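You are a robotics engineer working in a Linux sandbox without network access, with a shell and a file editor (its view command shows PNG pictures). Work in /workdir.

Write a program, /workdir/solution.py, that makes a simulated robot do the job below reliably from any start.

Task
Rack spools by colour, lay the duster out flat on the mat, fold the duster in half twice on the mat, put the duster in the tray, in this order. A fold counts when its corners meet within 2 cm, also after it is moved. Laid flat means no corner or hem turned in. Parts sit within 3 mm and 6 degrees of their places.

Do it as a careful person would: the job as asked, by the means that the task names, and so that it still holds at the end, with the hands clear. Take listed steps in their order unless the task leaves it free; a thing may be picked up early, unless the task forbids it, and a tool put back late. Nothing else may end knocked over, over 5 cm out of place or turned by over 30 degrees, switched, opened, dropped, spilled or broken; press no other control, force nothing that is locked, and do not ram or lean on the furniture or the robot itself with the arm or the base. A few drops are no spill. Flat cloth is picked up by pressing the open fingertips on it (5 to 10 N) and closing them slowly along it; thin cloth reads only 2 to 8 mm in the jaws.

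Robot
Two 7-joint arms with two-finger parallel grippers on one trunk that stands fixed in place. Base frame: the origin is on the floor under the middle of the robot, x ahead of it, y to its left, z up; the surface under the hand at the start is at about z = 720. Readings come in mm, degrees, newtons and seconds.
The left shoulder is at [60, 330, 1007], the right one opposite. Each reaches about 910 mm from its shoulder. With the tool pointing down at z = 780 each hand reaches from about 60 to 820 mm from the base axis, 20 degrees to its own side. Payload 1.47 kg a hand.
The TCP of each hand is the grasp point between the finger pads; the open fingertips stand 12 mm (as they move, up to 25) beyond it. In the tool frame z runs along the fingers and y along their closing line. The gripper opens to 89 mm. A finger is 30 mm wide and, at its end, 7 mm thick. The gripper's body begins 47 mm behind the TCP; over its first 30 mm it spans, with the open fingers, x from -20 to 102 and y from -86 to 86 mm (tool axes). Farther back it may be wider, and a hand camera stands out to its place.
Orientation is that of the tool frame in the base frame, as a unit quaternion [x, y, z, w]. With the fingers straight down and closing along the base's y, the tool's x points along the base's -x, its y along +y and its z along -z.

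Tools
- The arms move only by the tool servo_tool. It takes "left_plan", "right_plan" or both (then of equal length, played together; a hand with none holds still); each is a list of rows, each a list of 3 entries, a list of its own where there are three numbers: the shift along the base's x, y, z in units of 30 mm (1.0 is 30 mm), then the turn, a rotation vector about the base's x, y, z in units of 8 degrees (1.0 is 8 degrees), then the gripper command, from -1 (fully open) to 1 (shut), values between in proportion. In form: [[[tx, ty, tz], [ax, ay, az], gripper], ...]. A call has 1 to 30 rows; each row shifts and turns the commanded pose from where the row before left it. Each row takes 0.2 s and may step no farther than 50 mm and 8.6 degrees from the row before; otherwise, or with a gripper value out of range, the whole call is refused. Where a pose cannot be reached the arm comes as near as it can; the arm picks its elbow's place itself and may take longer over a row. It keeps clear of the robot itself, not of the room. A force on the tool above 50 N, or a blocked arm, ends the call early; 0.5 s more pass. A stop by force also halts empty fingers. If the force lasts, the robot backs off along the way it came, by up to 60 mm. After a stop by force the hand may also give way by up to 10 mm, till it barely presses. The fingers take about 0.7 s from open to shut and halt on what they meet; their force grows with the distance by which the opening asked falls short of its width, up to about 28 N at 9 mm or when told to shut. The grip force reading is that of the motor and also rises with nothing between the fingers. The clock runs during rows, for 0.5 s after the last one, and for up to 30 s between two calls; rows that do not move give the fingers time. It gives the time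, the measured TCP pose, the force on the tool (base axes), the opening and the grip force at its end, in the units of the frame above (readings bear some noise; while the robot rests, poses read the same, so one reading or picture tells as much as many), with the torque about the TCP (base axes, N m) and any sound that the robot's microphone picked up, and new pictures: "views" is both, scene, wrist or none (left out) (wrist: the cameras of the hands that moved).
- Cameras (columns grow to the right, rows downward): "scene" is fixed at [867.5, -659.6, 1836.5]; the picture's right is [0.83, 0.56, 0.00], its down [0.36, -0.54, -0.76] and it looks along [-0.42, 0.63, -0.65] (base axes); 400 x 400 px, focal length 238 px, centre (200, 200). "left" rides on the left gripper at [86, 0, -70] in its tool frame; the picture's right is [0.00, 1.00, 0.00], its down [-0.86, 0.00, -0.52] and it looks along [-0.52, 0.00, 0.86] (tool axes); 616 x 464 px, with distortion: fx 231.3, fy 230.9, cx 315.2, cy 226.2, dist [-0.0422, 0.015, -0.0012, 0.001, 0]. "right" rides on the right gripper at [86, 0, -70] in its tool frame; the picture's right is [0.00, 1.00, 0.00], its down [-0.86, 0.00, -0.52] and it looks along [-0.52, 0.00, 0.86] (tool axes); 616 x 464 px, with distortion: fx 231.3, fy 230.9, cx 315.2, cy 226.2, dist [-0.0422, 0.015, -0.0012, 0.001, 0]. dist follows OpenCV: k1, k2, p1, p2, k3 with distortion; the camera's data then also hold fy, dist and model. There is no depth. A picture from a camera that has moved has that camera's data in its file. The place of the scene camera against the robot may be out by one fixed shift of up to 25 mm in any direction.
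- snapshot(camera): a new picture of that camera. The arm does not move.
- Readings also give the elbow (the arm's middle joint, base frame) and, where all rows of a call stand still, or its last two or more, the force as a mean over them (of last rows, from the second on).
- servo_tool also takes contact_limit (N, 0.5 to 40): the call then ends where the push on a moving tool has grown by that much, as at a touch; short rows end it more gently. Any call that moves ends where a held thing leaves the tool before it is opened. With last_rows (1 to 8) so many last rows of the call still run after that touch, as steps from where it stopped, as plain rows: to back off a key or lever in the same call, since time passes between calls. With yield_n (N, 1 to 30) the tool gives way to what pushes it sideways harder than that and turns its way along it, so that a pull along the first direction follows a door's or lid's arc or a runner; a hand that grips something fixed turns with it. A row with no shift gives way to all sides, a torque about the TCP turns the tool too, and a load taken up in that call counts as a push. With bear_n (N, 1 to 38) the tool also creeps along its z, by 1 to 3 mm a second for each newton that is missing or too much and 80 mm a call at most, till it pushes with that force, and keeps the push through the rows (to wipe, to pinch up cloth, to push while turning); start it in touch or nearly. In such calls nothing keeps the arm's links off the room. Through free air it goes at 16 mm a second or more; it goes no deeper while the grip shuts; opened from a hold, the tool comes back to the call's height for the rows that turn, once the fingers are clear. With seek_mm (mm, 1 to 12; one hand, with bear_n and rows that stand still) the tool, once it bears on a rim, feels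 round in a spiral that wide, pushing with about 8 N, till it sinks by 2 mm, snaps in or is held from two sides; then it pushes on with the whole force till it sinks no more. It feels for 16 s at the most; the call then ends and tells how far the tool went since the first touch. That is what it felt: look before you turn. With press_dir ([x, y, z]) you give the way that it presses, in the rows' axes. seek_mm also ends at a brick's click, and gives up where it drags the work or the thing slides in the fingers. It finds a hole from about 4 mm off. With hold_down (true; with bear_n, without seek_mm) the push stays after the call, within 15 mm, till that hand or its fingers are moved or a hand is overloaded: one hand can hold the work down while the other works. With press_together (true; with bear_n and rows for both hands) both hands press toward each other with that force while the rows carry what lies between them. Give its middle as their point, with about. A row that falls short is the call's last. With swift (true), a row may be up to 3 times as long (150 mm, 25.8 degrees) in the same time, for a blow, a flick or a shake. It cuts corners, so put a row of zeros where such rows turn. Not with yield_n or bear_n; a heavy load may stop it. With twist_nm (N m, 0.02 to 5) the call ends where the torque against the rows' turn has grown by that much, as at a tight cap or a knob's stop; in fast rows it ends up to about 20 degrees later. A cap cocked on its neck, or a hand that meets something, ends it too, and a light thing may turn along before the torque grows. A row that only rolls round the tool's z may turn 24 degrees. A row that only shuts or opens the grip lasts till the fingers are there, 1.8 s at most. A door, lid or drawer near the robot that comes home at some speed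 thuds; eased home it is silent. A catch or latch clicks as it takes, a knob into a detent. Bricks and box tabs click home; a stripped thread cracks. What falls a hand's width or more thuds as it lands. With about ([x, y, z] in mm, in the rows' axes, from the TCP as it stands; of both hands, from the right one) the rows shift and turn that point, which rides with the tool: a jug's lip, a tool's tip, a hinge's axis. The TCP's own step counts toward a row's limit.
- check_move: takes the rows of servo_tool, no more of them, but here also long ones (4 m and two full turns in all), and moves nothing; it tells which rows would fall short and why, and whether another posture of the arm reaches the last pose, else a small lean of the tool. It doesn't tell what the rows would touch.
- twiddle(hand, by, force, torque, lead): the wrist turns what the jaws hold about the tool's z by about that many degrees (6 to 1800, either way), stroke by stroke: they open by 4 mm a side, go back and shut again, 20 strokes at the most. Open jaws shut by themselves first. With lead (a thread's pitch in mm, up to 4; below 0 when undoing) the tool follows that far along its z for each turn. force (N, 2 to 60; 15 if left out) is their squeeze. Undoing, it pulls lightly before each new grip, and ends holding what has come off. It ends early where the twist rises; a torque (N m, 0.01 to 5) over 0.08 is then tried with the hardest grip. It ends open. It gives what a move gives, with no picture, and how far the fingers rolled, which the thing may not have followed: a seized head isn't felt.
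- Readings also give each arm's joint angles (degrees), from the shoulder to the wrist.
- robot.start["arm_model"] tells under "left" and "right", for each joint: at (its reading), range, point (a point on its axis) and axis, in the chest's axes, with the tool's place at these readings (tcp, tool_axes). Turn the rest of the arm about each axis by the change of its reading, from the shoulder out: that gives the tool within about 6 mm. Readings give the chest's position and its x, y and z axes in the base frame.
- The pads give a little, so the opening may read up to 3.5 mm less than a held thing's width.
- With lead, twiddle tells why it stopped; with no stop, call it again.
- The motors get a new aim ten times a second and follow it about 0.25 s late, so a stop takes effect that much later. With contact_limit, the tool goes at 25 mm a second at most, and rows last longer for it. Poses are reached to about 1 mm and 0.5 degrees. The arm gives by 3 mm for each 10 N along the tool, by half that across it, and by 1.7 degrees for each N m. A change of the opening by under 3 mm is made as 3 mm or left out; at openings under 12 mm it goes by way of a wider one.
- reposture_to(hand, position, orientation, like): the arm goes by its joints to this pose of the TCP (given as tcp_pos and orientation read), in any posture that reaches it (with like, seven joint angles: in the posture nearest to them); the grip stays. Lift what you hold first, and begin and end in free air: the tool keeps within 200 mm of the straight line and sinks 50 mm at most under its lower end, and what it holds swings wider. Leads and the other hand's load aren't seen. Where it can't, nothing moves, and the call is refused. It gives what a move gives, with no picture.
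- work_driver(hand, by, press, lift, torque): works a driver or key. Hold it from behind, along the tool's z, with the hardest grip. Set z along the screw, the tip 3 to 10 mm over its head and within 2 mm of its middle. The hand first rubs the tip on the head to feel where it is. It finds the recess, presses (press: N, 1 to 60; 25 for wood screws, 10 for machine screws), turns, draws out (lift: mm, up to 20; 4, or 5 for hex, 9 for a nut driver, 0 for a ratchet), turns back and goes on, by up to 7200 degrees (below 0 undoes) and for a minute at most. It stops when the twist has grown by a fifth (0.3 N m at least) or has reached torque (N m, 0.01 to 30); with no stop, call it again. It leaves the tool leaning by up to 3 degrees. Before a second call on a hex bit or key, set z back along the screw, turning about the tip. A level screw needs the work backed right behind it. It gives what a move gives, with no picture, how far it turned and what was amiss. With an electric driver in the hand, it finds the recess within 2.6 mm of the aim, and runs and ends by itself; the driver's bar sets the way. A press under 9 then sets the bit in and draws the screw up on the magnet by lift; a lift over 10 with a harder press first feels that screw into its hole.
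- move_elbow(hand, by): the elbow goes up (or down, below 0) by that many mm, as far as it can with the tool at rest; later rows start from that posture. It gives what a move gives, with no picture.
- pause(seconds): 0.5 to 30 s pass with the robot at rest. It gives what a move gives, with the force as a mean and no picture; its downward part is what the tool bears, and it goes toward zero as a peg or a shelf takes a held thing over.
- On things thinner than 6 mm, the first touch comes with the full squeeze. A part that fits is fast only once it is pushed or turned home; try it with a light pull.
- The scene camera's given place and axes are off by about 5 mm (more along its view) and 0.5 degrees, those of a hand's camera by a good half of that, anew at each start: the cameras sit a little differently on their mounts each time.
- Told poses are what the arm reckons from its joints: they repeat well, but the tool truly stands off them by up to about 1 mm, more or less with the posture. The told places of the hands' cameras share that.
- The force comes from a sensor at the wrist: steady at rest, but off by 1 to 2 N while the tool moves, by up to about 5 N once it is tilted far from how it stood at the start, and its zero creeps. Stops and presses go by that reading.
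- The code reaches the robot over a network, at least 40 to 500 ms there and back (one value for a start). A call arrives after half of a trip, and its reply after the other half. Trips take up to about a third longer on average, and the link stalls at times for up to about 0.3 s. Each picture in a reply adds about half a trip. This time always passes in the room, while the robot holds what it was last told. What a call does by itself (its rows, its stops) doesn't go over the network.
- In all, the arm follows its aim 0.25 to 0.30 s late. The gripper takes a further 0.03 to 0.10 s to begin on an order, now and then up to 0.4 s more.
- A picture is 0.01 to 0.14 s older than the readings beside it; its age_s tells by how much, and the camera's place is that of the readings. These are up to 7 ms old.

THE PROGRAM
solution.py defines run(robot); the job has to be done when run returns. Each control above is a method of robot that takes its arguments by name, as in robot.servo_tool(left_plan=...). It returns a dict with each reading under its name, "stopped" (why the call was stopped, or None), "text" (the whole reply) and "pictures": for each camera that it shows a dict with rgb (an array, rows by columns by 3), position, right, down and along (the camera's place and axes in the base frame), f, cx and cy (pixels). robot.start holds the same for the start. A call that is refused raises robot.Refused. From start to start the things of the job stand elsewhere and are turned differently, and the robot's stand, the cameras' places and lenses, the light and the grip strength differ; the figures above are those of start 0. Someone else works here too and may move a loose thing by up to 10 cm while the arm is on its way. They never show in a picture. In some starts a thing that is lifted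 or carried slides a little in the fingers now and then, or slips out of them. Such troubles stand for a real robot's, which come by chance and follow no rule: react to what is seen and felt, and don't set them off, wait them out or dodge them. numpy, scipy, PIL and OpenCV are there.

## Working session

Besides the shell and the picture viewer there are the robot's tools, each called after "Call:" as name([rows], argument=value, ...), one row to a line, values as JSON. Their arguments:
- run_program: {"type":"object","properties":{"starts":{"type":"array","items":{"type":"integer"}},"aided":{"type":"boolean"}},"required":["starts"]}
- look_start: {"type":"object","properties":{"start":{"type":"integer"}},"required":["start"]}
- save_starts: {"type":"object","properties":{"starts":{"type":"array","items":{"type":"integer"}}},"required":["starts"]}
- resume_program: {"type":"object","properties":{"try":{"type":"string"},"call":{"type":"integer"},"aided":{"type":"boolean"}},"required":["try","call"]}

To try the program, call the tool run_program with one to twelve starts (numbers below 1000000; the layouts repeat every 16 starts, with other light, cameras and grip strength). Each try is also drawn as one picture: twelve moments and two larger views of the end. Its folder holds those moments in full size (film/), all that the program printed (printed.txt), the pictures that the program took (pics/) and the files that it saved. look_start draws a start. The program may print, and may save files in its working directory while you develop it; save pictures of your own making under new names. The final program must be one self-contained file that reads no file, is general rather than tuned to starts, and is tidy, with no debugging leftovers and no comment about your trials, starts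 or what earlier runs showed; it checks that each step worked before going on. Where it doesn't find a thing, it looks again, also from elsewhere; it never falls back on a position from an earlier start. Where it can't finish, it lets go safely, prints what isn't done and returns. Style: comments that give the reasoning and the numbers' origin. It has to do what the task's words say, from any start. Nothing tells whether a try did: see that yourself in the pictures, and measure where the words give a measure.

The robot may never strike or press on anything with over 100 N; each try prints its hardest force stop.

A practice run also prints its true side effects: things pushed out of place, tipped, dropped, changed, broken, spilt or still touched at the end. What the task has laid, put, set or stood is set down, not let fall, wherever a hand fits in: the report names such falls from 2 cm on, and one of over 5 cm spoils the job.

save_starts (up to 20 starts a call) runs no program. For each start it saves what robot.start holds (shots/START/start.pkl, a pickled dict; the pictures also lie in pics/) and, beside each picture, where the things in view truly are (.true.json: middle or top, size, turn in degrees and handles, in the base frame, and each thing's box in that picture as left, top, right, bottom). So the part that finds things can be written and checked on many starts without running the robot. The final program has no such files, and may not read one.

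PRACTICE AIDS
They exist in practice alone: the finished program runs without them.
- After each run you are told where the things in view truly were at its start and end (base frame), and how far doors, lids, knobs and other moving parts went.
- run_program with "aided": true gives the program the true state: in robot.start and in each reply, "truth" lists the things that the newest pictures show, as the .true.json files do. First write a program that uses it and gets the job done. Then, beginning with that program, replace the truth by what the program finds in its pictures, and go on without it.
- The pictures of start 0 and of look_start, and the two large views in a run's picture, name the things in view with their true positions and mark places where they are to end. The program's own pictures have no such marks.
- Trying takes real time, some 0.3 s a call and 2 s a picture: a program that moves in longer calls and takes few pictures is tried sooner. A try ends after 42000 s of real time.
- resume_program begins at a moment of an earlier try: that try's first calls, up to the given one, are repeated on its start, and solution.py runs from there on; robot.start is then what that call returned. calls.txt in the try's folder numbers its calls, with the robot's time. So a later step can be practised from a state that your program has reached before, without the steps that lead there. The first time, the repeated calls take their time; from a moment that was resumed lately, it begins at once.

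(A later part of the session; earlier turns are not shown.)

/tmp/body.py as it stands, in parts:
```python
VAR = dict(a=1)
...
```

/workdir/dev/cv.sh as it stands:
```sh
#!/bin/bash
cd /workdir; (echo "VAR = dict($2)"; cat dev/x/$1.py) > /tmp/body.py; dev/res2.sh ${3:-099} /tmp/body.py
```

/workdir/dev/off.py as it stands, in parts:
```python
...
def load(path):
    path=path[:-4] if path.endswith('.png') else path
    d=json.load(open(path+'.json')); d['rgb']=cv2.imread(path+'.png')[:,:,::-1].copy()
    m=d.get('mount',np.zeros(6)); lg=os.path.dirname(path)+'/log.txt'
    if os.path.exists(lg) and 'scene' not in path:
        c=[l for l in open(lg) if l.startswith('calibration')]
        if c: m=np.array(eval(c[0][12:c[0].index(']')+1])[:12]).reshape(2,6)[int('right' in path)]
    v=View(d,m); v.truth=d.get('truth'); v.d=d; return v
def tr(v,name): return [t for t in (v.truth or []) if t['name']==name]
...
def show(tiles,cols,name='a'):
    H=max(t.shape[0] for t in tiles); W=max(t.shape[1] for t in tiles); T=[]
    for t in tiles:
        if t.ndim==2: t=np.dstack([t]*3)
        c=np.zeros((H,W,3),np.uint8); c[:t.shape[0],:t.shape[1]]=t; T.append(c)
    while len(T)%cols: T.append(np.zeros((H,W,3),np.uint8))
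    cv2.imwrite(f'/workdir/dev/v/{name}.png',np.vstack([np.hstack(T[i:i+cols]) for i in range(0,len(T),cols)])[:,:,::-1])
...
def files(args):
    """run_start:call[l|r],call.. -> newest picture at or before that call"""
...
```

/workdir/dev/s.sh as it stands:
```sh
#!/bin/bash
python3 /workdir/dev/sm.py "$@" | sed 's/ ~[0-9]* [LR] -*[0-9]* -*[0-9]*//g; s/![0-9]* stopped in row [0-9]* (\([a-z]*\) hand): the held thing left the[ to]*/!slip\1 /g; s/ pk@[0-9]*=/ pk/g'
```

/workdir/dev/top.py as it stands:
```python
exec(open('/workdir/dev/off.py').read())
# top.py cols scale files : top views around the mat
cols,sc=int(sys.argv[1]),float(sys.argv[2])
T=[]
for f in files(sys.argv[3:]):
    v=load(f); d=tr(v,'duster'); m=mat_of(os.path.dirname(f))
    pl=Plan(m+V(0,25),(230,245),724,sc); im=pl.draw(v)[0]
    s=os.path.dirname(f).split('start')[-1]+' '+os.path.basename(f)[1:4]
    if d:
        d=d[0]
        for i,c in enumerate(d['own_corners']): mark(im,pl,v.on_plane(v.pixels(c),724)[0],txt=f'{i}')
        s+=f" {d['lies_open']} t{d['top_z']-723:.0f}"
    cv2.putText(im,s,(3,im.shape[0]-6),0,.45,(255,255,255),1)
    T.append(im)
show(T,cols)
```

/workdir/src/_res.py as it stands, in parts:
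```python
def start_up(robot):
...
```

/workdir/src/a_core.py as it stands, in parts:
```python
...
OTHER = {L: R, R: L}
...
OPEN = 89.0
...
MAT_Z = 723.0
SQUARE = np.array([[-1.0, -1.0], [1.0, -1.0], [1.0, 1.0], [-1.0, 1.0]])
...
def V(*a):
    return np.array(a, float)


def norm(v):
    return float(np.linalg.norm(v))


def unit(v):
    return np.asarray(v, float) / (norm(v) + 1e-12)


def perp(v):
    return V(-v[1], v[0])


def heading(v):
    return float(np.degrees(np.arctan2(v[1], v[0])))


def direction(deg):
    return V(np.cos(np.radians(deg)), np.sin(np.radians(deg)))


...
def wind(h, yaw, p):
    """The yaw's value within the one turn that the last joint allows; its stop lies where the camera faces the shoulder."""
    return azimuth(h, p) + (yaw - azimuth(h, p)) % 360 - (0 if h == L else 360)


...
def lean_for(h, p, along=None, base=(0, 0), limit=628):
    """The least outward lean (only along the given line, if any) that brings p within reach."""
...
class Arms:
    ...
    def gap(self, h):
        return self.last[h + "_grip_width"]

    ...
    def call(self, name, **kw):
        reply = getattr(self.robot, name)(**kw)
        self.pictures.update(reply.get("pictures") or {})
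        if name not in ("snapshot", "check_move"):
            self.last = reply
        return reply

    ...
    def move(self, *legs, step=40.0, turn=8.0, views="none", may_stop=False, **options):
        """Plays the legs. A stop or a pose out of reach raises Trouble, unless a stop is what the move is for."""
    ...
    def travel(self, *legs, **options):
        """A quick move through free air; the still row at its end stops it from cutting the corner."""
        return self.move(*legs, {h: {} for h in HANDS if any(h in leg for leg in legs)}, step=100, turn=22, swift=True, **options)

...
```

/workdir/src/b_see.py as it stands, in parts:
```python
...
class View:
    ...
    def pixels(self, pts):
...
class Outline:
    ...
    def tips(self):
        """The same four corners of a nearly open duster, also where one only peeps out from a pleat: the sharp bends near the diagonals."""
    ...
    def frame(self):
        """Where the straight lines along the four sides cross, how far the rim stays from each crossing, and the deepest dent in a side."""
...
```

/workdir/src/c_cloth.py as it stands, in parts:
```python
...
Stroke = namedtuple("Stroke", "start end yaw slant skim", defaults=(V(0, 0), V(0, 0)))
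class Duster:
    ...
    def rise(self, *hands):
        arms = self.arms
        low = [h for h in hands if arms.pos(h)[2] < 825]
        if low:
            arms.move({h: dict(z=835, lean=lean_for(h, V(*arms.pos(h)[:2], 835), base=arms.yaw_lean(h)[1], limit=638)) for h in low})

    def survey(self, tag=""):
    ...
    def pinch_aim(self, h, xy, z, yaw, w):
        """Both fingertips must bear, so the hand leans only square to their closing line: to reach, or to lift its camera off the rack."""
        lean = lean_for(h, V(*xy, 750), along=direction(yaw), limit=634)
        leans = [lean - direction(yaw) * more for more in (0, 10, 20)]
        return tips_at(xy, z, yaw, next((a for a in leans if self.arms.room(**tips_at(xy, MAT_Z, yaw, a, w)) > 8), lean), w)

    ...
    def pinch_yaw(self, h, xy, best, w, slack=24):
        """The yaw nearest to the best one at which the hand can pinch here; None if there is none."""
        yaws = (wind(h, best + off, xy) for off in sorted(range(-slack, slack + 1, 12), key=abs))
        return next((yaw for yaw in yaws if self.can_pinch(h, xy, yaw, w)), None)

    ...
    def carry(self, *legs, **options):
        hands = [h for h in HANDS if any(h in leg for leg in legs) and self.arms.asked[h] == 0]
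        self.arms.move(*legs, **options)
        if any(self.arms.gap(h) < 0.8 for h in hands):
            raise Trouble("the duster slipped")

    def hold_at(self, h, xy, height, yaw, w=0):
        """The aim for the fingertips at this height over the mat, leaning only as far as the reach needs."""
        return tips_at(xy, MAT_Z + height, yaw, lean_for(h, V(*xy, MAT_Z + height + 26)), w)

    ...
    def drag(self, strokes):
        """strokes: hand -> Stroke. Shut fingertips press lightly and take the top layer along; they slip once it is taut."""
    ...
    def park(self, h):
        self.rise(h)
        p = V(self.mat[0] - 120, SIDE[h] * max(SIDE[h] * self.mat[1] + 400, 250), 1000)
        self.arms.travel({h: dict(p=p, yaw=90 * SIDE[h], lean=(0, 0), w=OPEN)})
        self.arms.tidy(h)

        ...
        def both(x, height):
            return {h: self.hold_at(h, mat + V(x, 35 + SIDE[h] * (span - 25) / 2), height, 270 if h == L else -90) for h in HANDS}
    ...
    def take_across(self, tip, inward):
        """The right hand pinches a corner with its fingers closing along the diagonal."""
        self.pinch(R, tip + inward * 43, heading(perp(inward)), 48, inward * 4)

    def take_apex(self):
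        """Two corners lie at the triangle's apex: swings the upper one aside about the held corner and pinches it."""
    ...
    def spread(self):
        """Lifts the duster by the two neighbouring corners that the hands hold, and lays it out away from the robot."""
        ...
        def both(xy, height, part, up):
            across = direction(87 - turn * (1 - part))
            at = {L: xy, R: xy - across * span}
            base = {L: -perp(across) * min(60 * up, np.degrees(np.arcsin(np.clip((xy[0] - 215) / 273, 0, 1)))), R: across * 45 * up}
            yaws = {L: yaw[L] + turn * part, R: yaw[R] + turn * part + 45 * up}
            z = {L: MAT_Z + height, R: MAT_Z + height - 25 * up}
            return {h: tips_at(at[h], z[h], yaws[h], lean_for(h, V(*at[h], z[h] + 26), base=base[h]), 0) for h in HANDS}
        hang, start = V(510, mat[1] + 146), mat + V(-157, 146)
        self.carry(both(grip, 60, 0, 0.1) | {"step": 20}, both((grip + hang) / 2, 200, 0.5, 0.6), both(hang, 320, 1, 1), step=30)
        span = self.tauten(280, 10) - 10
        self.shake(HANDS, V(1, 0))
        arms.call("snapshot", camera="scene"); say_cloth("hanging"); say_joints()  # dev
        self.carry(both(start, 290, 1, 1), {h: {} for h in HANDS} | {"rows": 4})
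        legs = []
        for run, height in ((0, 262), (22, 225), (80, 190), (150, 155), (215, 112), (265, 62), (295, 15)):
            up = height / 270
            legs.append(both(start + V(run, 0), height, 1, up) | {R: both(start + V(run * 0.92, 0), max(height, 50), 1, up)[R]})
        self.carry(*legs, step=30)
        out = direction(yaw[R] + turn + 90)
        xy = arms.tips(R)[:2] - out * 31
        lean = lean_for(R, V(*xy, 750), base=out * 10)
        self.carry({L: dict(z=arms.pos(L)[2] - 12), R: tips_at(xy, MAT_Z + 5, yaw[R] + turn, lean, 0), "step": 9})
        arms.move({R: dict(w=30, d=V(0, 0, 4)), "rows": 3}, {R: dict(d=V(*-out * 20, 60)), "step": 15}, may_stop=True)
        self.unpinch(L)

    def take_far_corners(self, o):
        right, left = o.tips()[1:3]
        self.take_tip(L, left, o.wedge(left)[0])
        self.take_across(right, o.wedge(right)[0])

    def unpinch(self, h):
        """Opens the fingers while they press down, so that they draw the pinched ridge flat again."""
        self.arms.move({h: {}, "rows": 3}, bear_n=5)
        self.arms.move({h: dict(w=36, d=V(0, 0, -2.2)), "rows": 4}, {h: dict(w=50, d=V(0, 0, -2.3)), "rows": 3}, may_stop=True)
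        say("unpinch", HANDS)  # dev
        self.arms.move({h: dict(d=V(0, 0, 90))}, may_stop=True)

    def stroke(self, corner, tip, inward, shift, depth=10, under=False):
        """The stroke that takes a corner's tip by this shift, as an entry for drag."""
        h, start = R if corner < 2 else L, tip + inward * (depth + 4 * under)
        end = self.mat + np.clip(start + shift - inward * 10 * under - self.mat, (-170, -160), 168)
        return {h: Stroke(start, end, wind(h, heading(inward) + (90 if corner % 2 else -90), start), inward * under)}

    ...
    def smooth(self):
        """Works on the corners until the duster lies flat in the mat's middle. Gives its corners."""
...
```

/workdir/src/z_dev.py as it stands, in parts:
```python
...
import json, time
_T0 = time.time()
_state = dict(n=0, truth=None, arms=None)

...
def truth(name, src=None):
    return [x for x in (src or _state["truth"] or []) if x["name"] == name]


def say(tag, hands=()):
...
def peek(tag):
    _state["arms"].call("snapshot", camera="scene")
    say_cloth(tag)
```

View /workdir/dev/v/a.png

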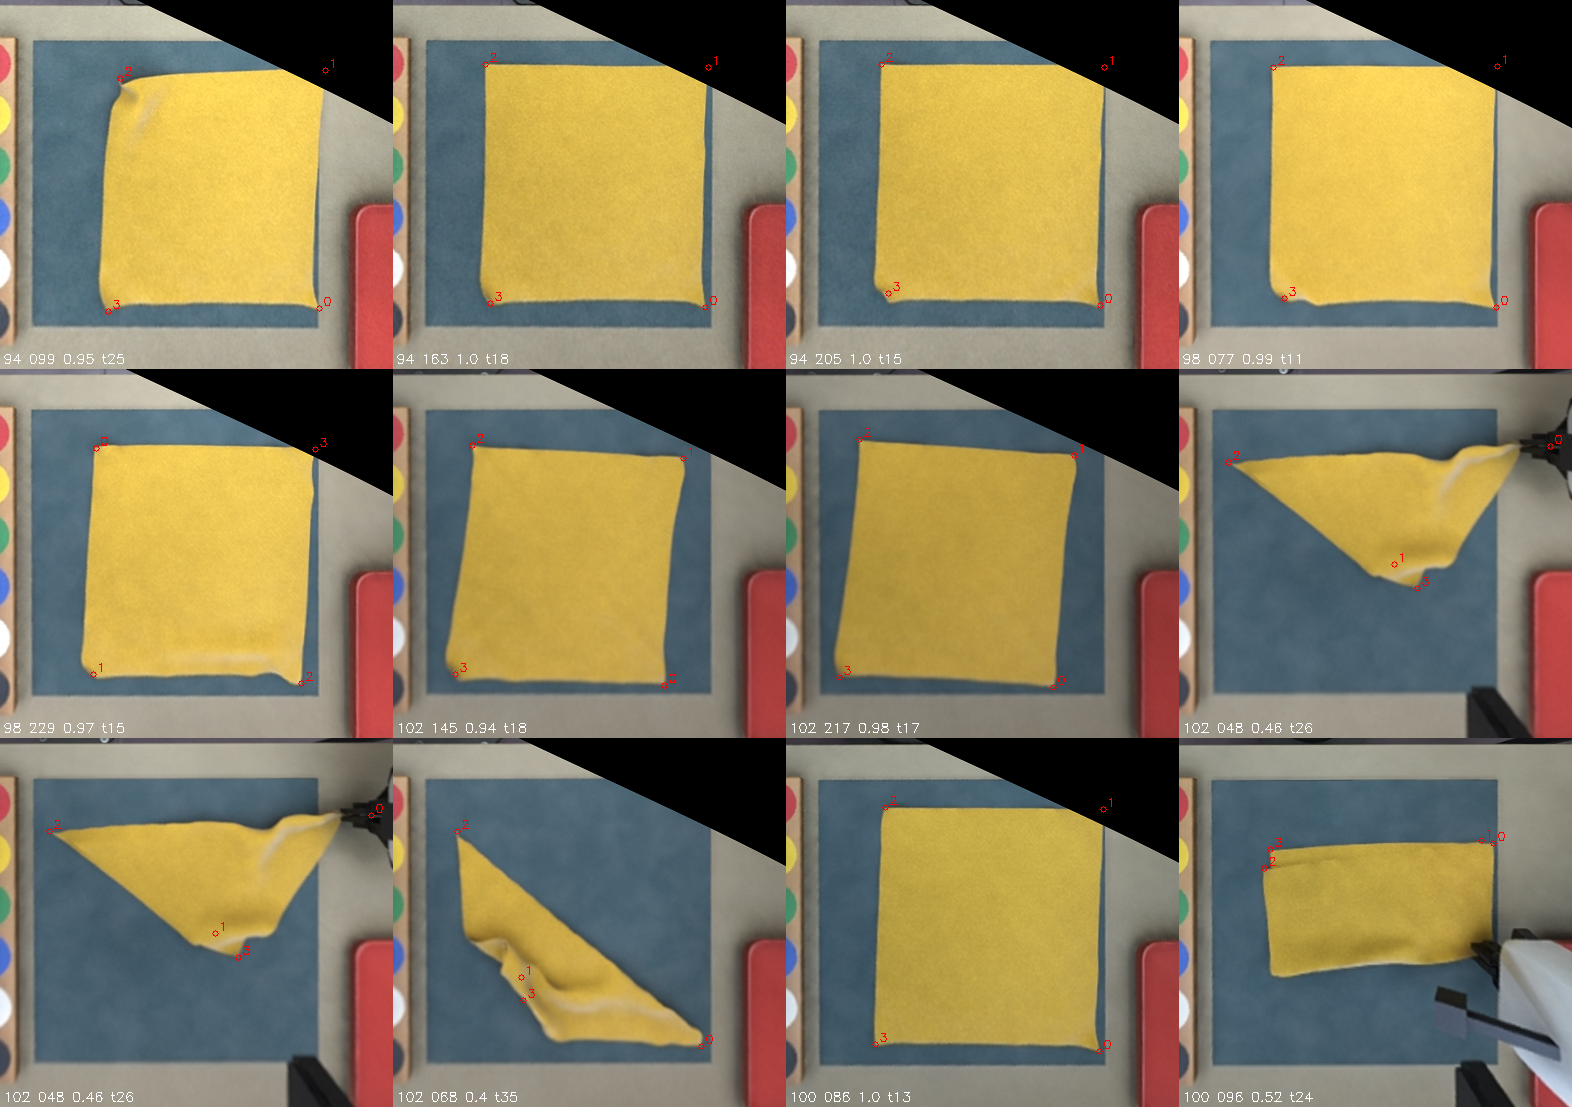

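```bash
cd /workdir && for f in b1 u1 u2 u3; do echo "## $f"; head -c 1500 dev/x/$f.py; done; ls dev/*.py | tr '\n' ' '; ls runs | sed 's/_start/s/' | tr '\n' ' ' | tail -c 1500
```

```text
## b1


def bend_back(self, h, tip, inward, lean=72, length=110):
    arms = self.arms
    side = V(0, -SIDE[h])
    turn = wrap(heading(side) - heading(inward))
    yaw = 180 * SIDE[h] - turn
    def at(run, height, part, w=0):
        xy = tip + inward * run
        base = direction(heading(inward) + turn * part) * lean * part
        base = lean_for(h, V(*xy, MAT_Z + height + 26), along=direction(yaw + turn * part), base=base, limit=634)
        aim = tips_at(xy, MAT_Z + height, yaw + turn * part, base, w)
        return {h: aim}
    arms.travel(at(0, 85, 0, 36))
    arms.move(at(0, 25, 0, 36))
    arms.move(at(0, 3.5, 0, 36), {h: {}, "rows": 2}, step=8, views="wrist")
    arms.move(at(0, 3.5, 0, 0) | {"rows": 4}, {h: {}, "rows": 3}, views="wrist")
    say("clamped", [h])
    path = [at(length * 1.1 * (1 - np.cos(a)), 3.5 + 0.95 * length * np.sin(a), a / (np.pi / 2)) for a in np.radians(np.arange(15, 91, 15))]
    arms.move(*path, {h: {}, "rows": 3}, step=15, turn=6, views="both", may_stop=True)
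    say("peeled", [h])
    arms.move(*path[-2::-1], at(-4, 14, 0), step=15, turn=6, may_stop=True)
    say("back", [h])
    arms.move({h: dict(w=30)}, {h: {}}, {h: dict(d=V(0, 0, 90))}, may_stop=True)


def state(cloth, tag):
    o = cloth.survey(tag)
    (q, gaps, dent), tips = o.frame(), o.tips()
    lifts = V(*map(o.lift, tips))
    sides = np.linalg.norm(q - np.roll(q, -1, 0), axis=1)
    say(f"sides {sides.round()} dent {dent:.0f} gaps {gaps.round()} lifts {lifts.round()} angles {[r## u1


def look(cloth, tag):
    o = cloth.survey(tag)
    q, dent, where = o.frame()
    say(f"* {tag} dent {dent:.0f}")
    return o, q


def run(robot):
    arms, cloth = start_up(robot)
    arms.rack = [V(cloth.mat[0] + dx, cloth.mat[1] - 230, 790) for dx in (-150, 160)]
    o, q = look(cloth, "before")
    inward = unit(q[3] - q[1])
    tip = o.rim[np.argmin(np.linalg.norm(o.rim - q[1], axis=1))]
    # M1: roll
    a, b = tip + inward * 14, o.tips()[3] - inward * 14
    cloth.drag({R: (a, a + inward * 45, wind(R, heading(inward) + 90, a)), L: (b, b + inward * 40, wind(L, heading(-inward) + 90, b))})
    o, q = look(cloth, "rolled")
    # M2: lift and look
    tip = o.rim[np.argmin(np.linalg.norm(o.rim - q[1], axis=1))]
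    yaw = cloth.pinch(R, tip + inward * 36, heading(perp(inward)), 48, inward * 4)
    xy = arms.tips(R)[:2]
    arms.move({R: {}, "rows": 2}, views="wrist"); say_cloth("pinched")
    for lean, h, run in ((0, 20, 0), (0, 40, 0), (35, 35, 0), (35, 25, 5), (35, 20, 15), (35, 15, 25), (35, 10, 35), (35, 3, 45)):
        p = xy + inward * run
        arms.move({R: tips_at(p, MAT_Z + h, yaw, lean_for(R, V(*p, 760), base=-inward * lean), 0), "step": 9}, {R: {}, "rows": 2}, views="wrist"); say_cloth(f"l{lean} h{h}"); say("", [R])
    arms.move({R: dict(w=30, d=V(0, 0, 4)), "rows": 3}, {R: dict(d=V(*inward * 20, 60)), "step": 15}, may_stop=True)
    look(cloth, "trailed")
## u2


def look(cloth, tag):
    o = cloth.survey(tag)
    q, dent, where = o.frame()
    say(f"* {tag} dent {dent:.0f}")
    return o, q


def run(robot):
    arms, cloth = start_up(robot)
    o, q = look(cloth, "before")
    inward = unit(q[3] - q[1])
    tip = o.rim[np.argmin(np.linalg.norm(o.rim - q[1], axis=1))]
    a = tip + inward * 25
    yaw = wind(R, heading(inward) + 90, a)
    cloth.drag({R: (a, a + inward * 35, yaw)})
    o, q2 = look(cloth, "rolled")
    tips = o.tips()
    say(f"tips {tips.round()}")
    a, b = tips[1] + inward * 10, tips[3] - inward * 10
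    cloth.drag({R: (a, q[1] + inward * 6, yaw), L: (b, b + inward * 4, wind(L, heading(-inward) + 90, b))}, {R: -inward * 12, L: inward * 12})
    o, q2 = look(cloth, "stroked")
## u3


def run(robot):
    arms, cloth = start_up(robot)
    try:
        q = cloth.smooth(False)
        say("FLAT")
    except Trouble as t:
        say("TROUBLE " + str(t), HANDS)
dev/a_core_081.py dev/apx.py dev/ax.py dev/b1.py dev/b_see_090.py dev/b_see_096.py dev/base.py dev/c_cloth_056.py dev/c_cloth_065.py dev/c_cloth_070.py dev/c_cloth_071.py dev/c_cloth_072.py dev/c_cloth_081.py dev/c_cloth_085.py dev/c_cloth_086.py dev/c_cloth_087.py dev/c_cloth_088.py dev/c_cloth_089.py dev/c_cloth_090.py dev/c_cloth_096.py dev/c_cloth_099.py dev/c_cloth_119.py dev/ca.py dev/cr.py dev/crop.py dev/e1.py dev/e13.py dev/e14.py dev/e15.py dev/e16.py dev/e17.py dev/e18.py dev/e19.py dev/e2.py dev/e20.py dev/e21.py dev/e22.py dev/e3.py dev/e4.py dev/e5.py dev/e6.py dev/e7.py dev/e8.py dev/e9.py dev/first.py dev/fo.py dev/k0.py dev/km.py dev/kv.py dev/lf.py dev/mont.py dev/off.py dev/ol.py dev/pk.py dev/prim.py dev/raw.py dev/rem.py dev/sm.py dev/t1.py dev/t2.py dev/t3.py dev/t4.py dev/t5.py dev/t6.py dev/t7.py dev/t8.py dev/t9.py dev/tk.py dev/top.py dev/tray.py dev/trl.py dev/vis.py dev/wc.py dev/wide.py dev/zoom.py  066s1 066s10 066s11 066s13 066s2 066s3 066s4 066s5 066s7 066s8 066s9 067s10 068s11 068s13 068s2 068s7 068s8 068s9 069s11 069s13 069s2 069s7 069s8 069s9 070s0 070s1 070s10 070s13 070s2 070s3 070s4 070s5 070s8 070s9 071s0 071s10 071s12 071s13 071s15 071s2 071s5 071s6 071s7 071s8 072s0 072s1 072s10 072s13 072s14 072s2 072s3 072s4 072s5 072s6 072s7 072s8 073s8 074s7 075s8 076s7 077s0 078s8 079s7 080s0 081s0 081s1 081s10 081s11 081s12 081s14 081s2 081s3 081s5 081s6 081s8 081s9 082s8 083s7 084s0 085s32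 085s33 085s34 085s35 085s36 085s37 085s38 085s39 085s40 085s41 085s42 085s43 086s0 086s1 086s10 086s11 086s14 086s2 086s3 086s4 086s5 086s6 086s7 086s8 087s0 087s1 087s10 087s11 087s14 087s2 087s3 087s4 087s5 087s6 087s7 087s8 088s0 088s1 088s10 088s11 088s14 088s2 088s3 088s4 088s5 088s6 088s7 088s8 089s0 089s1 089s10 089s11 089s14 089s2 089s3 089s4 089s5 089s6 089s7 089s8 090s44 090s45 090s46 090s47 090s48 090s49 090s50 090s51 090s52 090s53 090s54 090s55 091s50 092s50 093s50 094s50 095s50 096s49 096s50 096s52 096s53 096s54 096s56 096s57 096s58 096s59 096s60 096s62 096s63 097s50 098s50 099s64 099s65 099s66 099s67 099s69 099s70 099s71 099s73 099s74 099s75 099s78 099s79 100s75 101s79 102s75 103s79 104s75 105s79 106s75 107s79 108s75 109s79 110s75 111s79 112s78 113s75 114s79 115s78 116s75 117s79 118s78 119s80 119s81 119s82 119s83 119s84 119s85 119s86 119s87 119s88 119s89 119s90 119s91 120s82 121s82 122s100 122s101 122s102 122s103 122s92 122s93 122s94 122s95 122s96 122s97 122s98 122s99 
```

```bash
cd /workdir
cat > dev/x/k1.py <<'P'


def C(tag):
    _state["arms"].call("snapshot", camera="scene")
    c = np.array(truth("duster")[0]["own_corners"]); u = c[:, :2] - c[:, :2].mean(0)
    c = c[[int(np.argmax(u @ w)) for w in SQUARE]]
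    say(f"* {tag} " + str((c - [0, 0, 723]).astype(int).tolist()).replace(" ", ""))
    return c


def run(robot):
    arms, self = start_up(robot)
    c = C("start")
    self.park(L)
    inward = unit((c[3] - c[1])[:2])
    spot = c[1][:2] + inward * 8
    for yaw in (-10, -90, -180, -270):
        p = spot + direction(yaw) * 22
        yaw = wind(R, yaw, p)
        arms.travel({R: dict(p=V(*p, 850), yaw=yaw, lean=lean_for(R, V(*p, 850)), w=OPEN)})
        arms.move({R: dict(p=V(*p, 790), lean=lean_for(R, V(*p, 790)))}, {R: {}, "rows": 3}, views="wrist")
        say(f"view {yaw:.0f}")
        arms.move({R: dict(z=850, lean=lean_for(R, V(*p, 850)))})
    arms.call("pause", seconds=30)
    c = C("waited")
    yaw = wind(R, heading(inward) + 90, spot)
    for n in (10, 30):
        self.drag({R: Stroke(c[1][:2] + inward * 30, c[1][:2] + inward * 5, yaw)})
        c = C("stroked")
        p = c[1][:2] + inward * 12
        arms.move({R: self.hold_at(R, p + inward * 25, 30, yaw)}, {R: self.hold_at(R, p + inward * 25, 4, yaw)}, {R: self.hold_at(R, p, 3, yaw)}, step=10)
        arms.move({R: {}, "rows": 25}, bear_n=n)
        C("under finger")
        arms.move({R: dict(d=V(0, 0, 90))})
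        c = C(f"pressed {n}")
    # tension along the diagonal
    b = c[1][:2] + inward * 230
    self.rise(L)
    arms.travel({L: self.hold_at(L, b, 90, wind(L, heading(-inward) + 90, b))})
    arms.move({L: self.hold_at(L, b, 4, wind(L, heading(-inward) + 90, b))}, step=15)
    arms.move({L: {}, "rows": 5}, bear_n=20, hold_down=True)
    p = c[1][:2] + inward * 35
    arms.move({R: self.hold_at(R, p, 30, yaw)}, {R: self.hold_at(R, p, 3, yaw)}, step=10)
    arms.move({R: {}, "rows": 3}, bear_n=10)
    arms.move({R: dict(d=V(*-inward * 45, 0))}, step=4, bear_n=10)
    say("pulled", HANDS)
    arms.move({h: dict(d=V(0, 0, 90)) for h in HANDS})
    c = C("tension")
    self.park(L)
    for inset in (22, 30):
        p = c[1][:2] + inward * (inset - 8)
        y = self.pinch_yaw(R, p, heading(perp(inward)), 48)
        arms.move({R: self.pinch_aim(R, p + inward * 25, MAT_Z + 60, y, 48)}, {R: self.pinch_aim(R, p + inward * 25, MAT_Z + 4, y, 48)}, {R: self.pinch_aim(R, p, MAT_Z + 3, y, 48)}, step=15)
        arms.move({R: {}, "rows": 3}, bear_n=7)
        arms.move({R: {}}, {R: dict(w=18), "rows": 3}, {R: dict(w=0)}, bear_n=7, may_stop=True, views="wrist")
        say("nip", [R]); C("nipped")
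        self.unpinch(R)
        c = C(f"across {inset}")
    self.survey("end")
P
dev/cv.sh k1 "a=1" 122
```

```text
built
```

Call:
resume_program(try="122_start94", call=148, aided=true)

```text
start 94: the program ran to its end; ended at 599 s after 69 calls; force stops 0; side effects: none; picture: runs/123_start94/film.png
truly, at the start (base frame, mm): spool middle [627.0, -548.0, 746.0], turned 79.0 degrees; spool middle [446.0, -415.0, 746.0], turned 162.0 degrees; spool middle [702.0, -487.0, 746.0], turned 165.0 degrees; spool middle [541.0, -431.0, 746.0], turned -19.0 degrees; spool middle [522.0, -529.0, 746.0], turned -68.0 degrees; spool middle [669.0, -396.0, 746.0], turned 56.0 degrees; duster middle [467.0, 296.0, 738.0], its own corners [[511.0, 394.0, 721.0], [449.0, 295.0, 721.0], [495.0, 272.0, 721.0], [494.0, 350.0, 722.0]], 27% lying open; mat top [600.0, -75.0, 723.0], turned -90.0 degrees; duster tray top [730.0, 250.0, 724.0], turned -90.0 degrees; blue shorts middle [604.0, -848.0, 740.0], its own corners (two of the hem, then the upper outer ends) [[666.0, -924.0, 751.0], [566.0, -855.0, 721.0], [669.0, -836.0, 722.0], [642.0, -943.0, 730.0]], the middle of its top edge [714.0, -904.0, 723.0], 25% lying open
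truly, at the end (base frame, mm): spool middle [627.0, -548.0, 746.0], turned 79.0 degrees; spool middle [446.0, -415.0, 746.0], turned 162.0 degrees; spool middle [702.0, -487.0, 746.0], turned 165.0 degrees; spool middle [541.0, -431.0, 746.0], turned -19.0 degrees; spool middle [522.0, -529.0, 746.0], turned -68.0 degrees; spool middle [669.0, -396.0, 746.0], turned 56.0 degrees; duster middle [648.0, -89.0, 725.0], its own corners [[785.0, 38.0, 739.0], [503.0, 43.0, 734.0], [508.0, -221.0, 724.0], [777.0, -202.0, 731.0]], 94% lying open; mat top [600.0, -75.0, 723.0], turned -90.0 degrees; duster tray top [730.0, 250.0, 724.0], turned -90.0 degrees; spool rack middle [605.0, -305.0, 749.0], turned -90.0 degrees; tray middle [730.0, 250.0, 731.0], turned -90.0 degrees
```

```bash
cd /workdir && grep -E "\* |view|TROUBLE|nip|pulled|!" runs/123_start94/log.txt | cut -c1-200; cat dev/raw.py
```

```text
[3 t=446] * start [[446,-176,1],[732,-174,19],[745,88,10],[453,95,11]]
[6 t=452] view -10
[9 t=456] view -90
[12 t=461] view -180
[15 t=466] view -270
[18 t=498] * waited [[446,-176,1],[732,-174,19],[745,88,10],[453,95,11]]
[25 t=508] * stroked [[460,-186,1],[746,-187,18],[760,75,12],[469,83,11]]
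[28 t=518] * under finger [[460,-186,1],[753,-195,8],[760,75,12],[469,83,11]]
[30 t=519] * pressed 10 [[460,-186,1],[746,-187,19],[760,75,12],[469,83,11]]
[37 t=528] * stroked [[475,-201,1],[761,-199,19],[773,62,12],[482,69,11]]
[40 t=538] * under finger [[477,-203,1],[771,-206,8],[773,62,12],[482,69,11]]
[42 t=540] * pressed 30 [[477,-203,1],[763,-199,19],[773,62,12],[482,69,11]]
[48 t=552] pulled | l [601, -41, 750] y46 l1,-0 F[-3.6, 2.9, 18.9] g0.0 | r [770, -200, 749] y-134 l0,1 F[-5.6, 5.6, 9.3] g0.0
[50 t=554] * tension [[501,-211,1],[766,-197,19],[780,45,11],[488,60,11]]
[54 t=568] nip | r [757, -186, 749] y-134 l1,2 F[-2.1, 1.7, 6.9] g2.9
[55 t=568] * nipped [[501,-213,1],[761,-191,0],[779,43,15],[494,53,11]]
[59 t=574] * across 22 [[501,-213,1],[771,-204,9],[779,43,15],[494,53,11]]
[62 t=586] nip | r [757, -188, 749] y-134 l0,0 F[-0.9, 0.9, 6.6] g2.5
[63 t=586] * nipped [[508,-221,1],[766,-190,0],[785,38,16],[503,43,11]]
[67 t=592] * across 30 [[508,-221,1],[777,-202,8],[785,38,16],[503,43,11]]
exec(open('/workdir/dev/off.py').read())
# raw.py cols scale half files : raw picture round the duster's true middle
cols,sc,half=int(sys.argv[1]),float(sys.argv[2]),int(sys.argv[3]); T=[]
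for f in files(sys.argv[4:]):
    v=load(f); d=tr(v,'duster')
    c=v.pixels(V(*d[0].get('centre',d[0].get('middle')))) if d else V(308,200)
    x,y=int(np.clip(c[0],half*1.3,v.rgb.shape[1]-half*1.3)),int(np.clip(c[1],half,v.rgb.shape[0]-half))
    im=cv2.resize(v.rgb[y-half:y+half,x-int(half*1.3):x+int(half*1.3)],None,fx=sc,fy=sc,interpolation=cv2.INTER_CUBIC)
    cv2.putText(im,os.path.dirname(f).split('/')[-1].replace('_start','s')+' '+os.path.basename(f)[1:4],(3,15),0,.5,(255,255,255),1)
    T.append(im)
show(T,cols)
```

```bash
cd /workdir && cat > dev/cu.py <<'P'
exec(open('/workdir/dev/off.py').read())
# cu.py cols half scale corner files : raw crops round one corner (0 NR,1 FR,2 FL,3 NL)
cols,half,sc,k=int(sys.argv[1]),int(sys.argv[2]),float(sys.argv[3]),int(sys.argv[4]); T=[]
for f in files(sys.argv[5:]):
    v=load(f); c=np.array(tr(v,'duster')[0]['own_corners']); u=c[:,:2]-c[:,:2].mean(0)
    p=c[int(np.argmax(u@SQUARE[k]))]; px=v.pixels(p)
    im=cv2.getRectSubPix(v.rgb,(2*half,2*half),(float(px[0]),float(px[1])))
    im=cv2.resize(im,None,fx=sc,fy=sc,interpolation=cv2.INTER_CUBIC); cv2.circle(im,(int(half*sc),)*2,3,(255,0,0),1)
    cv2.putText(im,os.path.basename(f)[1:6]+f' z{p[2]-723:.0f}',(3,15),0,.5,(255,255,255),1); T.append(im)
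show(T,cols)
P
python3 dev/cu.py 4 75 2.4 1 123s94:6r,9r,12r,15r
```

```text
(no output)
```

View /workdir/dev/v/a.png

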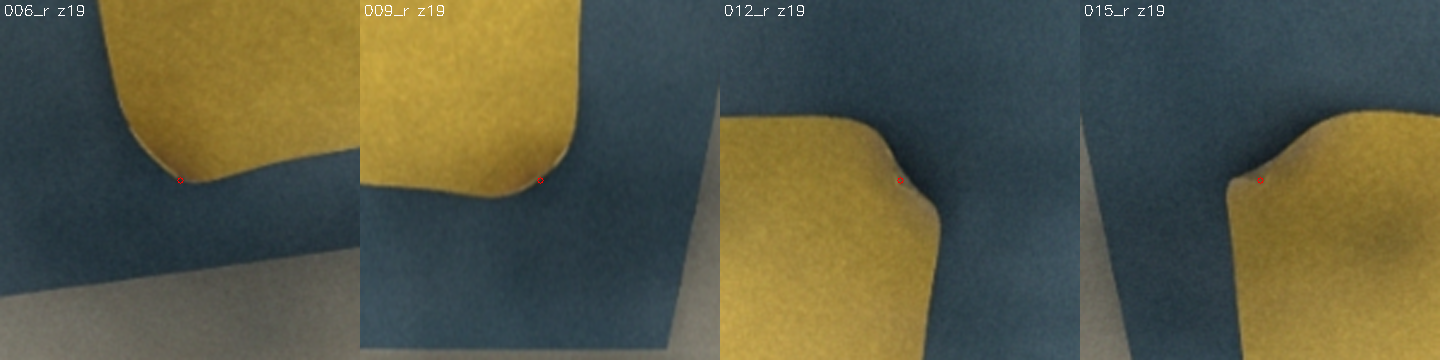

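```bash
cd /workdir && cp src/c_cloth.py dev/c_cloth_122.py
python3 - <<'P'
s=open('src/c_cloth.py').read()
s=s.replace("tip + inward * 43, heading(perp(inward)), 48, inward * 4)","tip + inward * VAR.get('inset', 28), heading(perp(inward)), 48, inward * 4)")
a=s.index("        legs = []\n        for run, height in ((0, 262)"); b=s.index("    def take_far_corners")
s=s[:a]+'''        legs = []
        for run, height in ((0, 262), (22, 225), (80, 190), (150, 155), (215, 112), (265, 62), (295, 15)):
            up = height / 270
            legs.append(both(start + V(run, 0), height, 1, up) | {R: both(start + V(run * VAR.get("short", 0.95), 0), max(height, 20), 1, up)[R]})
        self.carry(*legs, step=30)
        self.carry({h: self.pinch_aim(h, arms.tips(h)[:2], MAT_Z + 3, yaw[h] + turn, 0) for h in HANDS}, step=9)
        peek("laid")  # dev
        self.unpinch(L, R)

'''+s[b:]
a=s.index("    def unpinch(self, h):"); b=s.index("    def stroke(self")
s=s[:a]+'''    def unpinch(self, *hands):
        """Opens the fingers while they press down, so that they draw the pinched ridge flat again."""
        self.arms.move({h: {} for h in hands} | {"rows": 3}, bear_n=5)
        self.arms.move(*[{h: dict(w=w, d=V(0, 0, -2.25)) for h in hands} | {"rows": rows} for w, rows in ((36, 4), (50, 3))], may_stop=True)
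        say("unpinch", HANDS)  # dev
        self.arms.move({h: dict(d=V(0, 0, 90)) for h in hands}, may_stop=True)

'''+s[b:]
open('src/c_cloth.py','w').write(s)
s=open('src/z_dev.py').read()
s=s.replace("_T0 = time.time()","_T0 = time.time()\nVAR = {}")
open('src/z_dev.py','w').write(s)
P
cat > dev/x/a1.py <<'P'


def C(tag):
    _state["arms"].call("snapshot", camera="scene")
    c = np.array(truth("duster")[0]["own_corners"]); u = c[:, :2] - c[:, :2].mean(0)
    c = c[[int(np.argmax(u @ w)) for w in SQUARE]]
    say(f"* {tag} z{(c[:, 2] - 723).astype(int).tolist()} d{norm((c[0] + c[2] - c[3] - c[1])[:2]):.0f} open{truth('duster')[0]['lies_open']}".replace(", ", ","))
    return c


def run(robot):
    arms, self = start_up(robot)
    say(f"* {VAR}")
    try:
        self.take_apex()
        self.spread()
        C("spread")
        self.smooth()
        C("flat")
    except Trouble as t:
        say("TROUBLE " + str(t), HANDS)
P
dev/cv.sh a1 "inset=28" 122; grep -n -B3 triangle runs/122_start{92,95,96,103}/log.txt | cut -c1-110
```

```text
built
runs/122_start92/log.txt-11-   ! 35 stopped in row 13 (left hand): the force on the tool changed by as much as
runs/122_start92/log.txt-12-[35 t=108] taut | l [520, 206, 998] y270 l0,-1 F[-0.4, -2.3, 0.1] g2.3 | r [519, -
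runs/122_start92/log.txt-13-[36 t=109] span 395
runs/122_start92/log.txt:14:[42 t=131] triangle area 33.8 open 0.47 top 747 [[467,203,747],[633,-10,724],[450,
--
runs/122_start95/log.txt-11-   ! 35 stopped in row 14 (right hand): the force on the tool changed by as much a
runs/122_start95/log.txt-12-[35 t=94] taut | l [498, 206, 999] y270 l0,0 F[0.5, -2.5, 0.3] g2.0 | r [501, -189
runs/122_start95/log.txt-13-[36 t=94] span 396
runs/122_start95/log.txt:14:[42 t=113] triangle area 36.0 open 0.47 top 746 [[366,213,746],[506,-9,724],[348,-
--
runs/122_start96/log.txt-11-   ! 35 stopped in row 13 (left hand): the force on the tool changed by as much as
runs/122_start96/log.txt-12-[35 t=98] taut | l [521, 256, 999] y270 l-0,0 F[0.3, -1.9, 0.1] g2.0 | r [515, -13
runs/122_start96/log.txt-13-[36 t=100] span 395
runs/122_start96/log.txt:14:[42 t=121] triangle area 37.7 open 0.5 top 743 [[468,268,729],[629,29,728],[426,-1
--
runs/122_start103/log.txt-11-   ! 35 stopped in row 13 (left hand): the force on the tool changed by as much a
runs/122_start103/log.txt-12-[35 t=109] taut | l [502, 256, 999] y270 l0,-0 F[0.3, -2.3, -0.1] g1.9 | r [500, 
runs/122_start103/log.txt-13-[36 t=110] span 395
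runs/122_start103/log.txt:14:[42 t=130] triangle area 34.6 open 0.47 top 746 [[368,265,726],[496,16,727],[381,
```

Call:
resume_program(try="122_start92", call=42, aided=true)

```text
start 92: the program ran to its end; ended at 255 s after 47 calls; force stops 0; side effects: none; picture: runs/124_start92/film.png
truly, at the start (base frame, mm): spool middle [524.0, -502.0, 746.0], turned 170.0 degrees; spool middle [422.0, -362.0, 746.0], turned 12.0 degrees; spool middle [653.0, -490.0, 746.0], turned 109.0 degrees; spool middle [504.0, -366.0, 746.0], turned -61.0 degrees; spool middle [428.0, -486.0, 746.0], turned 125.0 degrees; spool middle [584.0, -378.0, 746.0], turned 11.0 degrees; duster middle [454.0, 280.0, 735.0], its own corners [[513.0, 380.0, 721.0], [459.0, 303.0, 721.0], [409.0, 265.0, 746.0], [532.0, 311.0, 721.0]], 30% lying open; mat top [600.0, -25.0, 723.0], turned -90.0 degrees; duster tray top [730.0, 300.0, 724.0], turned -90.0 degrees; tray middle [730.0, 300.0, 731.0], turned -90.0 degrees; spool rack middle [605.0, -255.0, 749.0], turned -90.0 degrees
truly, at the end (base frame, mm): spool middle [524.0, -502.0, 746.0], turned 170.0 degrees; spool middle [422.0, -362.0, 746.0], turned 12.0 degrees; spool middle [653.0, -490.0, 746.0], turned 109.0 degrees; spool middle [504.0, -366.0, 746.0], turned -61.0 degrees; spool middle [428.0, -486.0, 746.0], turned 125.0 degrees; spool middle [584.0, -378.0, 746.0], turned 11.0 degrees; duster middle [605.0, 8.0, 724.0], its own corners [[751.0, 135.0, 734.0], [461.0, 153.0, 724.0], [454.0, -123.0, 724.0], [749.0, -135.0, 724.0]], 100% lying open; mat top [600.0, -25.0, 723.0], turned -90.0 degrees; duster tray top [730.0, 300.0, 724.0], turned -90.0 degrees; spool rack middle [605.0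, -255.0, 749.0], turned -90.0 degrees; tray middle [730.0, 300.0, 731.0], turned -90.0 degrees
```

Call:
resume_program(try="122_start96", call=42, aided=true)

```text
start 96: the program ran to its end; ended at 239 s after 48 calls; force stops 0; side effects: none; picture: runs/125_start96/film.png
truly, at the start (base frame, mm): spool middle [555.0, -374.0, 746.0], turned -101.0 degrees; spool middle [434.0, -334.0, 746.0], turned -98.0 degrees; spool middle [573.0, -455.0, 746.0], turned 7.0 degrees; spool middle [548.0, -297.0, 746.0], turned 128.0 degrees; spool middle [487.0, -427.0, 746.0], turned 179.0 degrees; spool middle [679.0, -333.0, 746.0], turned 95.0 degrees; duster middle [516.0, 349.0, 737.0], its own corners [[547.0, 467.0, 721.0], [516.0, 372.0, 720.0], [438.0, 277.0, 721.0], [550.0, 338.0, 721.0]], 26% lying open; mat top [600.0, 25.0, 723.0], turned -90.0 degrees; duster tray top [730.0, 350.0, 724.0], turned -90.0 degrees; spool rack middle [605.0, -205.0, 749.0], turned -90.0 degrees; tray middle [730.0, 350.0, 731.0], turned -90.0 degrees
truly, at the end (base frame, mm): spool middle [555.0, -374.0, 746.0], turned -101.0 degrees; spool middle [434.0, -334.0, 746.0], turned -98.0 degrees; spool middle [573.0, -455.0, 746.0], turned 7.0 degrees; spool middle [548.0, -297.0, 746.0], turned 128.0 degrees; spool middle [487.0, -427.0, 746.0], turned 179.0 degrees; spool middle [679.0, -333.0, 746.0], turned 95.0 degrees; duster middle [608.0, 55.0, 724.0], its own corners [[756.0, 193.0, 724.0], [459.0, 194.0, 724.0], [460.0, -83.0, 725.0], [756.0, -84.0, 727.0]], 100% lying open; mat top [600.0, 25.0, 723.0], turned -90.0 degrees; duster tray top [730.0, 350.0, 724.0], turned -90.0 degrees; spool rack middle [605.0, -205.0, 749.0],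 turned -90.0 degrees; tray middle [730.0, 350.0, 731.0], turned -90.0 degrees
```

```bash
cd /workdir; dev/s.sh 124; dev/s.sh 125; grep -hE "laid|unpinch" runs/12[45]_start*/log.txt | cut -c1-200
```

```text
== 92: * {'inset': 28} tri@3 adv63 g2.1 * spread z[1,1,11,1] d27 open0.95 @32=.95/f15 p1un3 @40=1.0/f6 pbend2 @46=1.0/f4 * flat z[1,1,11,1] d8 open1.0
== 96: * {'inset': 28} tri@3 adv62 g2.5 * spread z[4,1,1,1] d32 open0.95 @31=.95/f16 p1un3 @39=1.0/f6 p02 @47=1.0/f2 * flat z[2,4,1,1] d1 open1.0
[25 t=190] laid open 0.93 top 745 [[748,126,745],[472,156,724],[449,-122,724],[717,-102,723]]
[27 t=196] unpinch | l [738, 119, 747] y214 l2,1 F[-1.0, -0.1, 5.1] g49.9 | r [714, -98, 746] y-131 l-0,0 F[-0.8, -0.8, 6.4] g51.2
[25 t=180] laid open 0.93 top 742 [[759,185,726],[462,195,724],[456,-83,727],[719,-43,723]]
[27 t=186] unpinch | l [741, 172, 746] y216 l0,0 F[-1.6, 0.8, 7.5] g47.2 | r [714, -39, 746] y-132 l2,2 F[0.0, -1.4, 4.9] g50.5
```

```bash
cd /workdir && python3 dev/top.py 4 1.25 124s92:9r,30r 125s96:9r,29r; grep -hE "pinch w|sides" runs/12[45]_start*/log.txt | cut -c1-170
```

```text
[15 t=164] pinch w48 | r [645, 63, 749] y-75 l0,0 F[-0.4, -0.1, 7.9] g2.1
[32 t=211] sides [282. 267. 281. 270.] dent 15 gaps [ 7. 15.  2.  3.] lifts [-1. -2.  9. -2.] angles [120. 104. 120. 114.] skew 25 off [  4. -13.] fault 15.0
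[40 t=230] sides [292. 273. 290. 268.] dent 2 gaps [0. 3. 4. 1.] lifts [-1. -1. 13. -1.] angles [113. 115. 131. 103.] skew -12 off [ -4. -10.] fault 6.4
[46 t=254] sides [293. 273. 291. 268.] dent 2 gaps [1. 2. 5. 1.] lifts [-2. -2.  8. -2.] angles [114. 115. 137. 103.] skew -11 off [ -4. -10.] fault 4.4
[15 t=153] pinch w48 | r [635, 109, 750] y-78 l-2,9 F[-1.8, -1.0, 6.6] g2.5
[31 t=197] sides [287. 253. 291. 286.] dent 12 gaps [13.  6.  2.  3.] lifts [ 1.  0.  2. -1.] angles [ 98.  94. 110. 111.] skew 39 off [  3. -11.] fault 16.3
[39 t=218] sides [295. 274. 291. 269.] dent 2 gaps [1. 1. 0. 2.] lifts [ 3.  3.  3. -1.] angles [102. 108. 106. 117.] skew -15 off [-7. -6.] fault 6.2
[47 t=237] sides [294. 273. 294. 272.] dent 2 gaps [0. 1. 1. 1.] lifts [-1.  3.  0. -1.] angles [ 98. 109. 105. 115.] skew -2 off [-7. -6.] fault 1.8
```

View /workdir/dev/v/a.png

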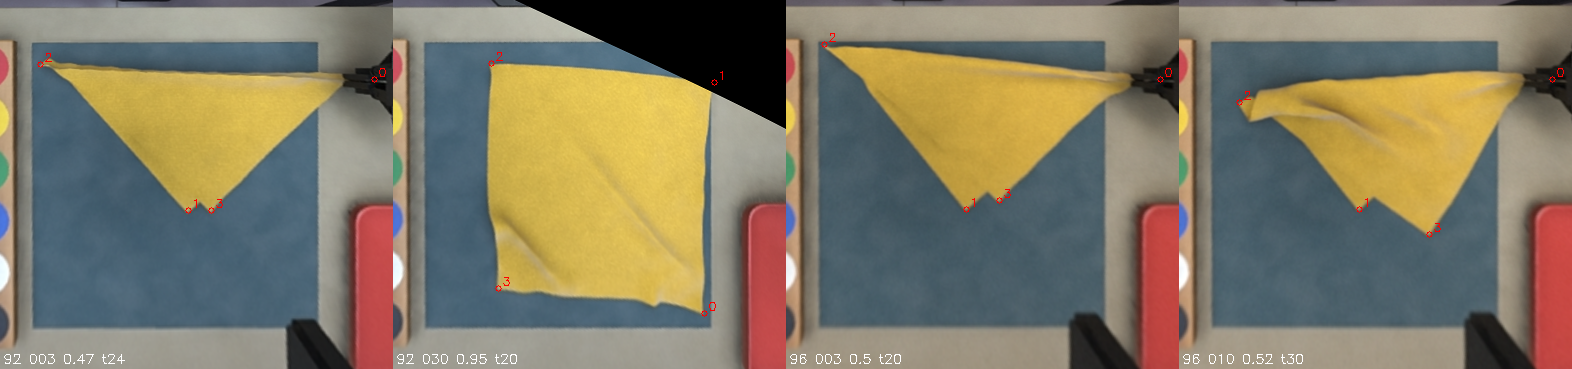

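```bash
cd /workdir && cat > dev/x/k2.py <<'P'


def C(tag):
    _state["arms"].call("snapshot", camera="scene")
    c = np.array(truth("duster")[0]["own_corners"]); u = c[:, :2] - c[:, :2].mean(0)
    c = c[[int(np.argmax(u @ w)) for w in SQUARE]]
    say(f"* {tag} z{(c[:, 2] - 723).astype(int).tolist()}".replace(", ", ","))
    return c


def renip(self, i, inset, w):
    arms = self.arms
    o = self.survey("k")
    q, gaps, dent = o.frame()
    h, inward = R if i < 2 else L, unit(q[i - 2] - q[i])
    self.park(OTHER[h])
    p = q[i] + inward * inset
    y = self.pinch_yaw(h, p, heading(perp(inward)), w)
    if y is None:
        y = self.pinch_yaw(h, p, heading(-perp(inward)), w)
    arms.travel({h: self.pinch_aim(h, p + inward * 30, MAT_Z + 80, y, w)})
    arms.move({h: self.pinch_aim(h, p + inward * 30, MAT_Z + 4, y, w)}, {h: self.pinch_aim(h, p, MAT_Z + 3, y, w)}, step=15)
    arms.move({h: {}, "rows": 3}, bear_n=7)
    arms.move({h: {}}, {h: dict(w=18), "rows": 3}, {h: dict(w=0)}, bear_n=7, may_stop=True)
    g = arms.gap(h)
    self.unpinch(h)
    C(f"c{i} in{inset} w{w} gap{gaps[i]:.0f} g{g}")


def run(robot):
    arms, self = start_up(robot)
    C("start")
    for i, inset, w in VAR["seq"]:
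        try:
            renip(self, i, inset, w)
        except Trouble as t:
            say("TROUBLE " + str(t), HANDS)
    self.survey("end")
P
dev/cv.sh k2 "seq=[(3,24,48),(2,26,48),(1,24,48),(1,18,40),(3,18,40),(2,20,48),(1,12,30),(3,12,30)]" 122
```

```text
built
```

Call:
resume_program(try="122_start94", call=148, aided=true)

```text
start 94: the program ran to its end; ended at 658 s after 93 calls; force stops 0; side effects: none; picture: runs/126_start94/film.png
truly, at the start (base frame, mm): spool middle [627.0, -548.0, 746.0], turned 79.0 degrees; spool middle [446.0, -415.0, 746.0], turned 162.0 degrees; spool middle [702.0, -487.0, 746.0], turned 165.0 degrees; spool middle [541.0, -431.0, 746.0], turned -19.0 degrees; spool middle [522.0, -529.0, 746.0], turned -68.0 degrees; spool middle [669.0, -396.0, 746.0], turned 56.0 degrees; duster middle [467.0, 296.0, 738.0], its own corners [[511.0, 394.0, 721.0], [449.0, 295.0, 721.0], [495.0, 272.0, 721.0], [494.0, 350.0, 722.0]], 27% lying open; mat top [600.0, -75.0, 723.0], turned -90.0 degrees; duster tray top [730.0, 250.0, 724.0], turned -90.0 degrees; blue shorts middle [604.0, -848.0, 740.0], its own corners (two of the hem, then the upper outer ends) [[666.0, -924.0, 751.0], [566.0, -855.0, 721.0], [669.0, -836.0, 722.0], [642.0, -943.0, 730.0]], the middle of its top edge [714.0, -904.0, 723.0], 25% lying open
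truly, at the end (base frame, mm): spool middle [627.0, -548.0, 746.0], turned 79.0 degrees; spool middle [446.0, -415.0, 746.0], turned 162.0 degrees; spool middle [702.0, -487.0, 746.0], turned 165.0 degrees; spool middle [541.0, -431.0, 746.0], turned -19.0 degrees; spool middle [522.0, -529.0, 746.0], turned -68.0 degrees; spool middle [669.0, -396.0, 746.0], turned 56.0 degrees; duster middle [626.0, -46.0, 724.0], its own corners [[770.0, 77.0, 739.0], [492.0, 85.0, 732.0], [477.0, -179.0, 724.0], [736.0, -154.0, 724.0]], 98% lying open; mat top [600.0, -75.0, 723.0], turned -90.0 degrees; duster tray top [730.0, 250.0, 724.0], turned -90.0 degrees; spool rack middle [605.0, -305.0, 749.0], turned -90.0 degrees; tray middle [730.0, 250.0, 731.0], turned -90.0 degrees
```

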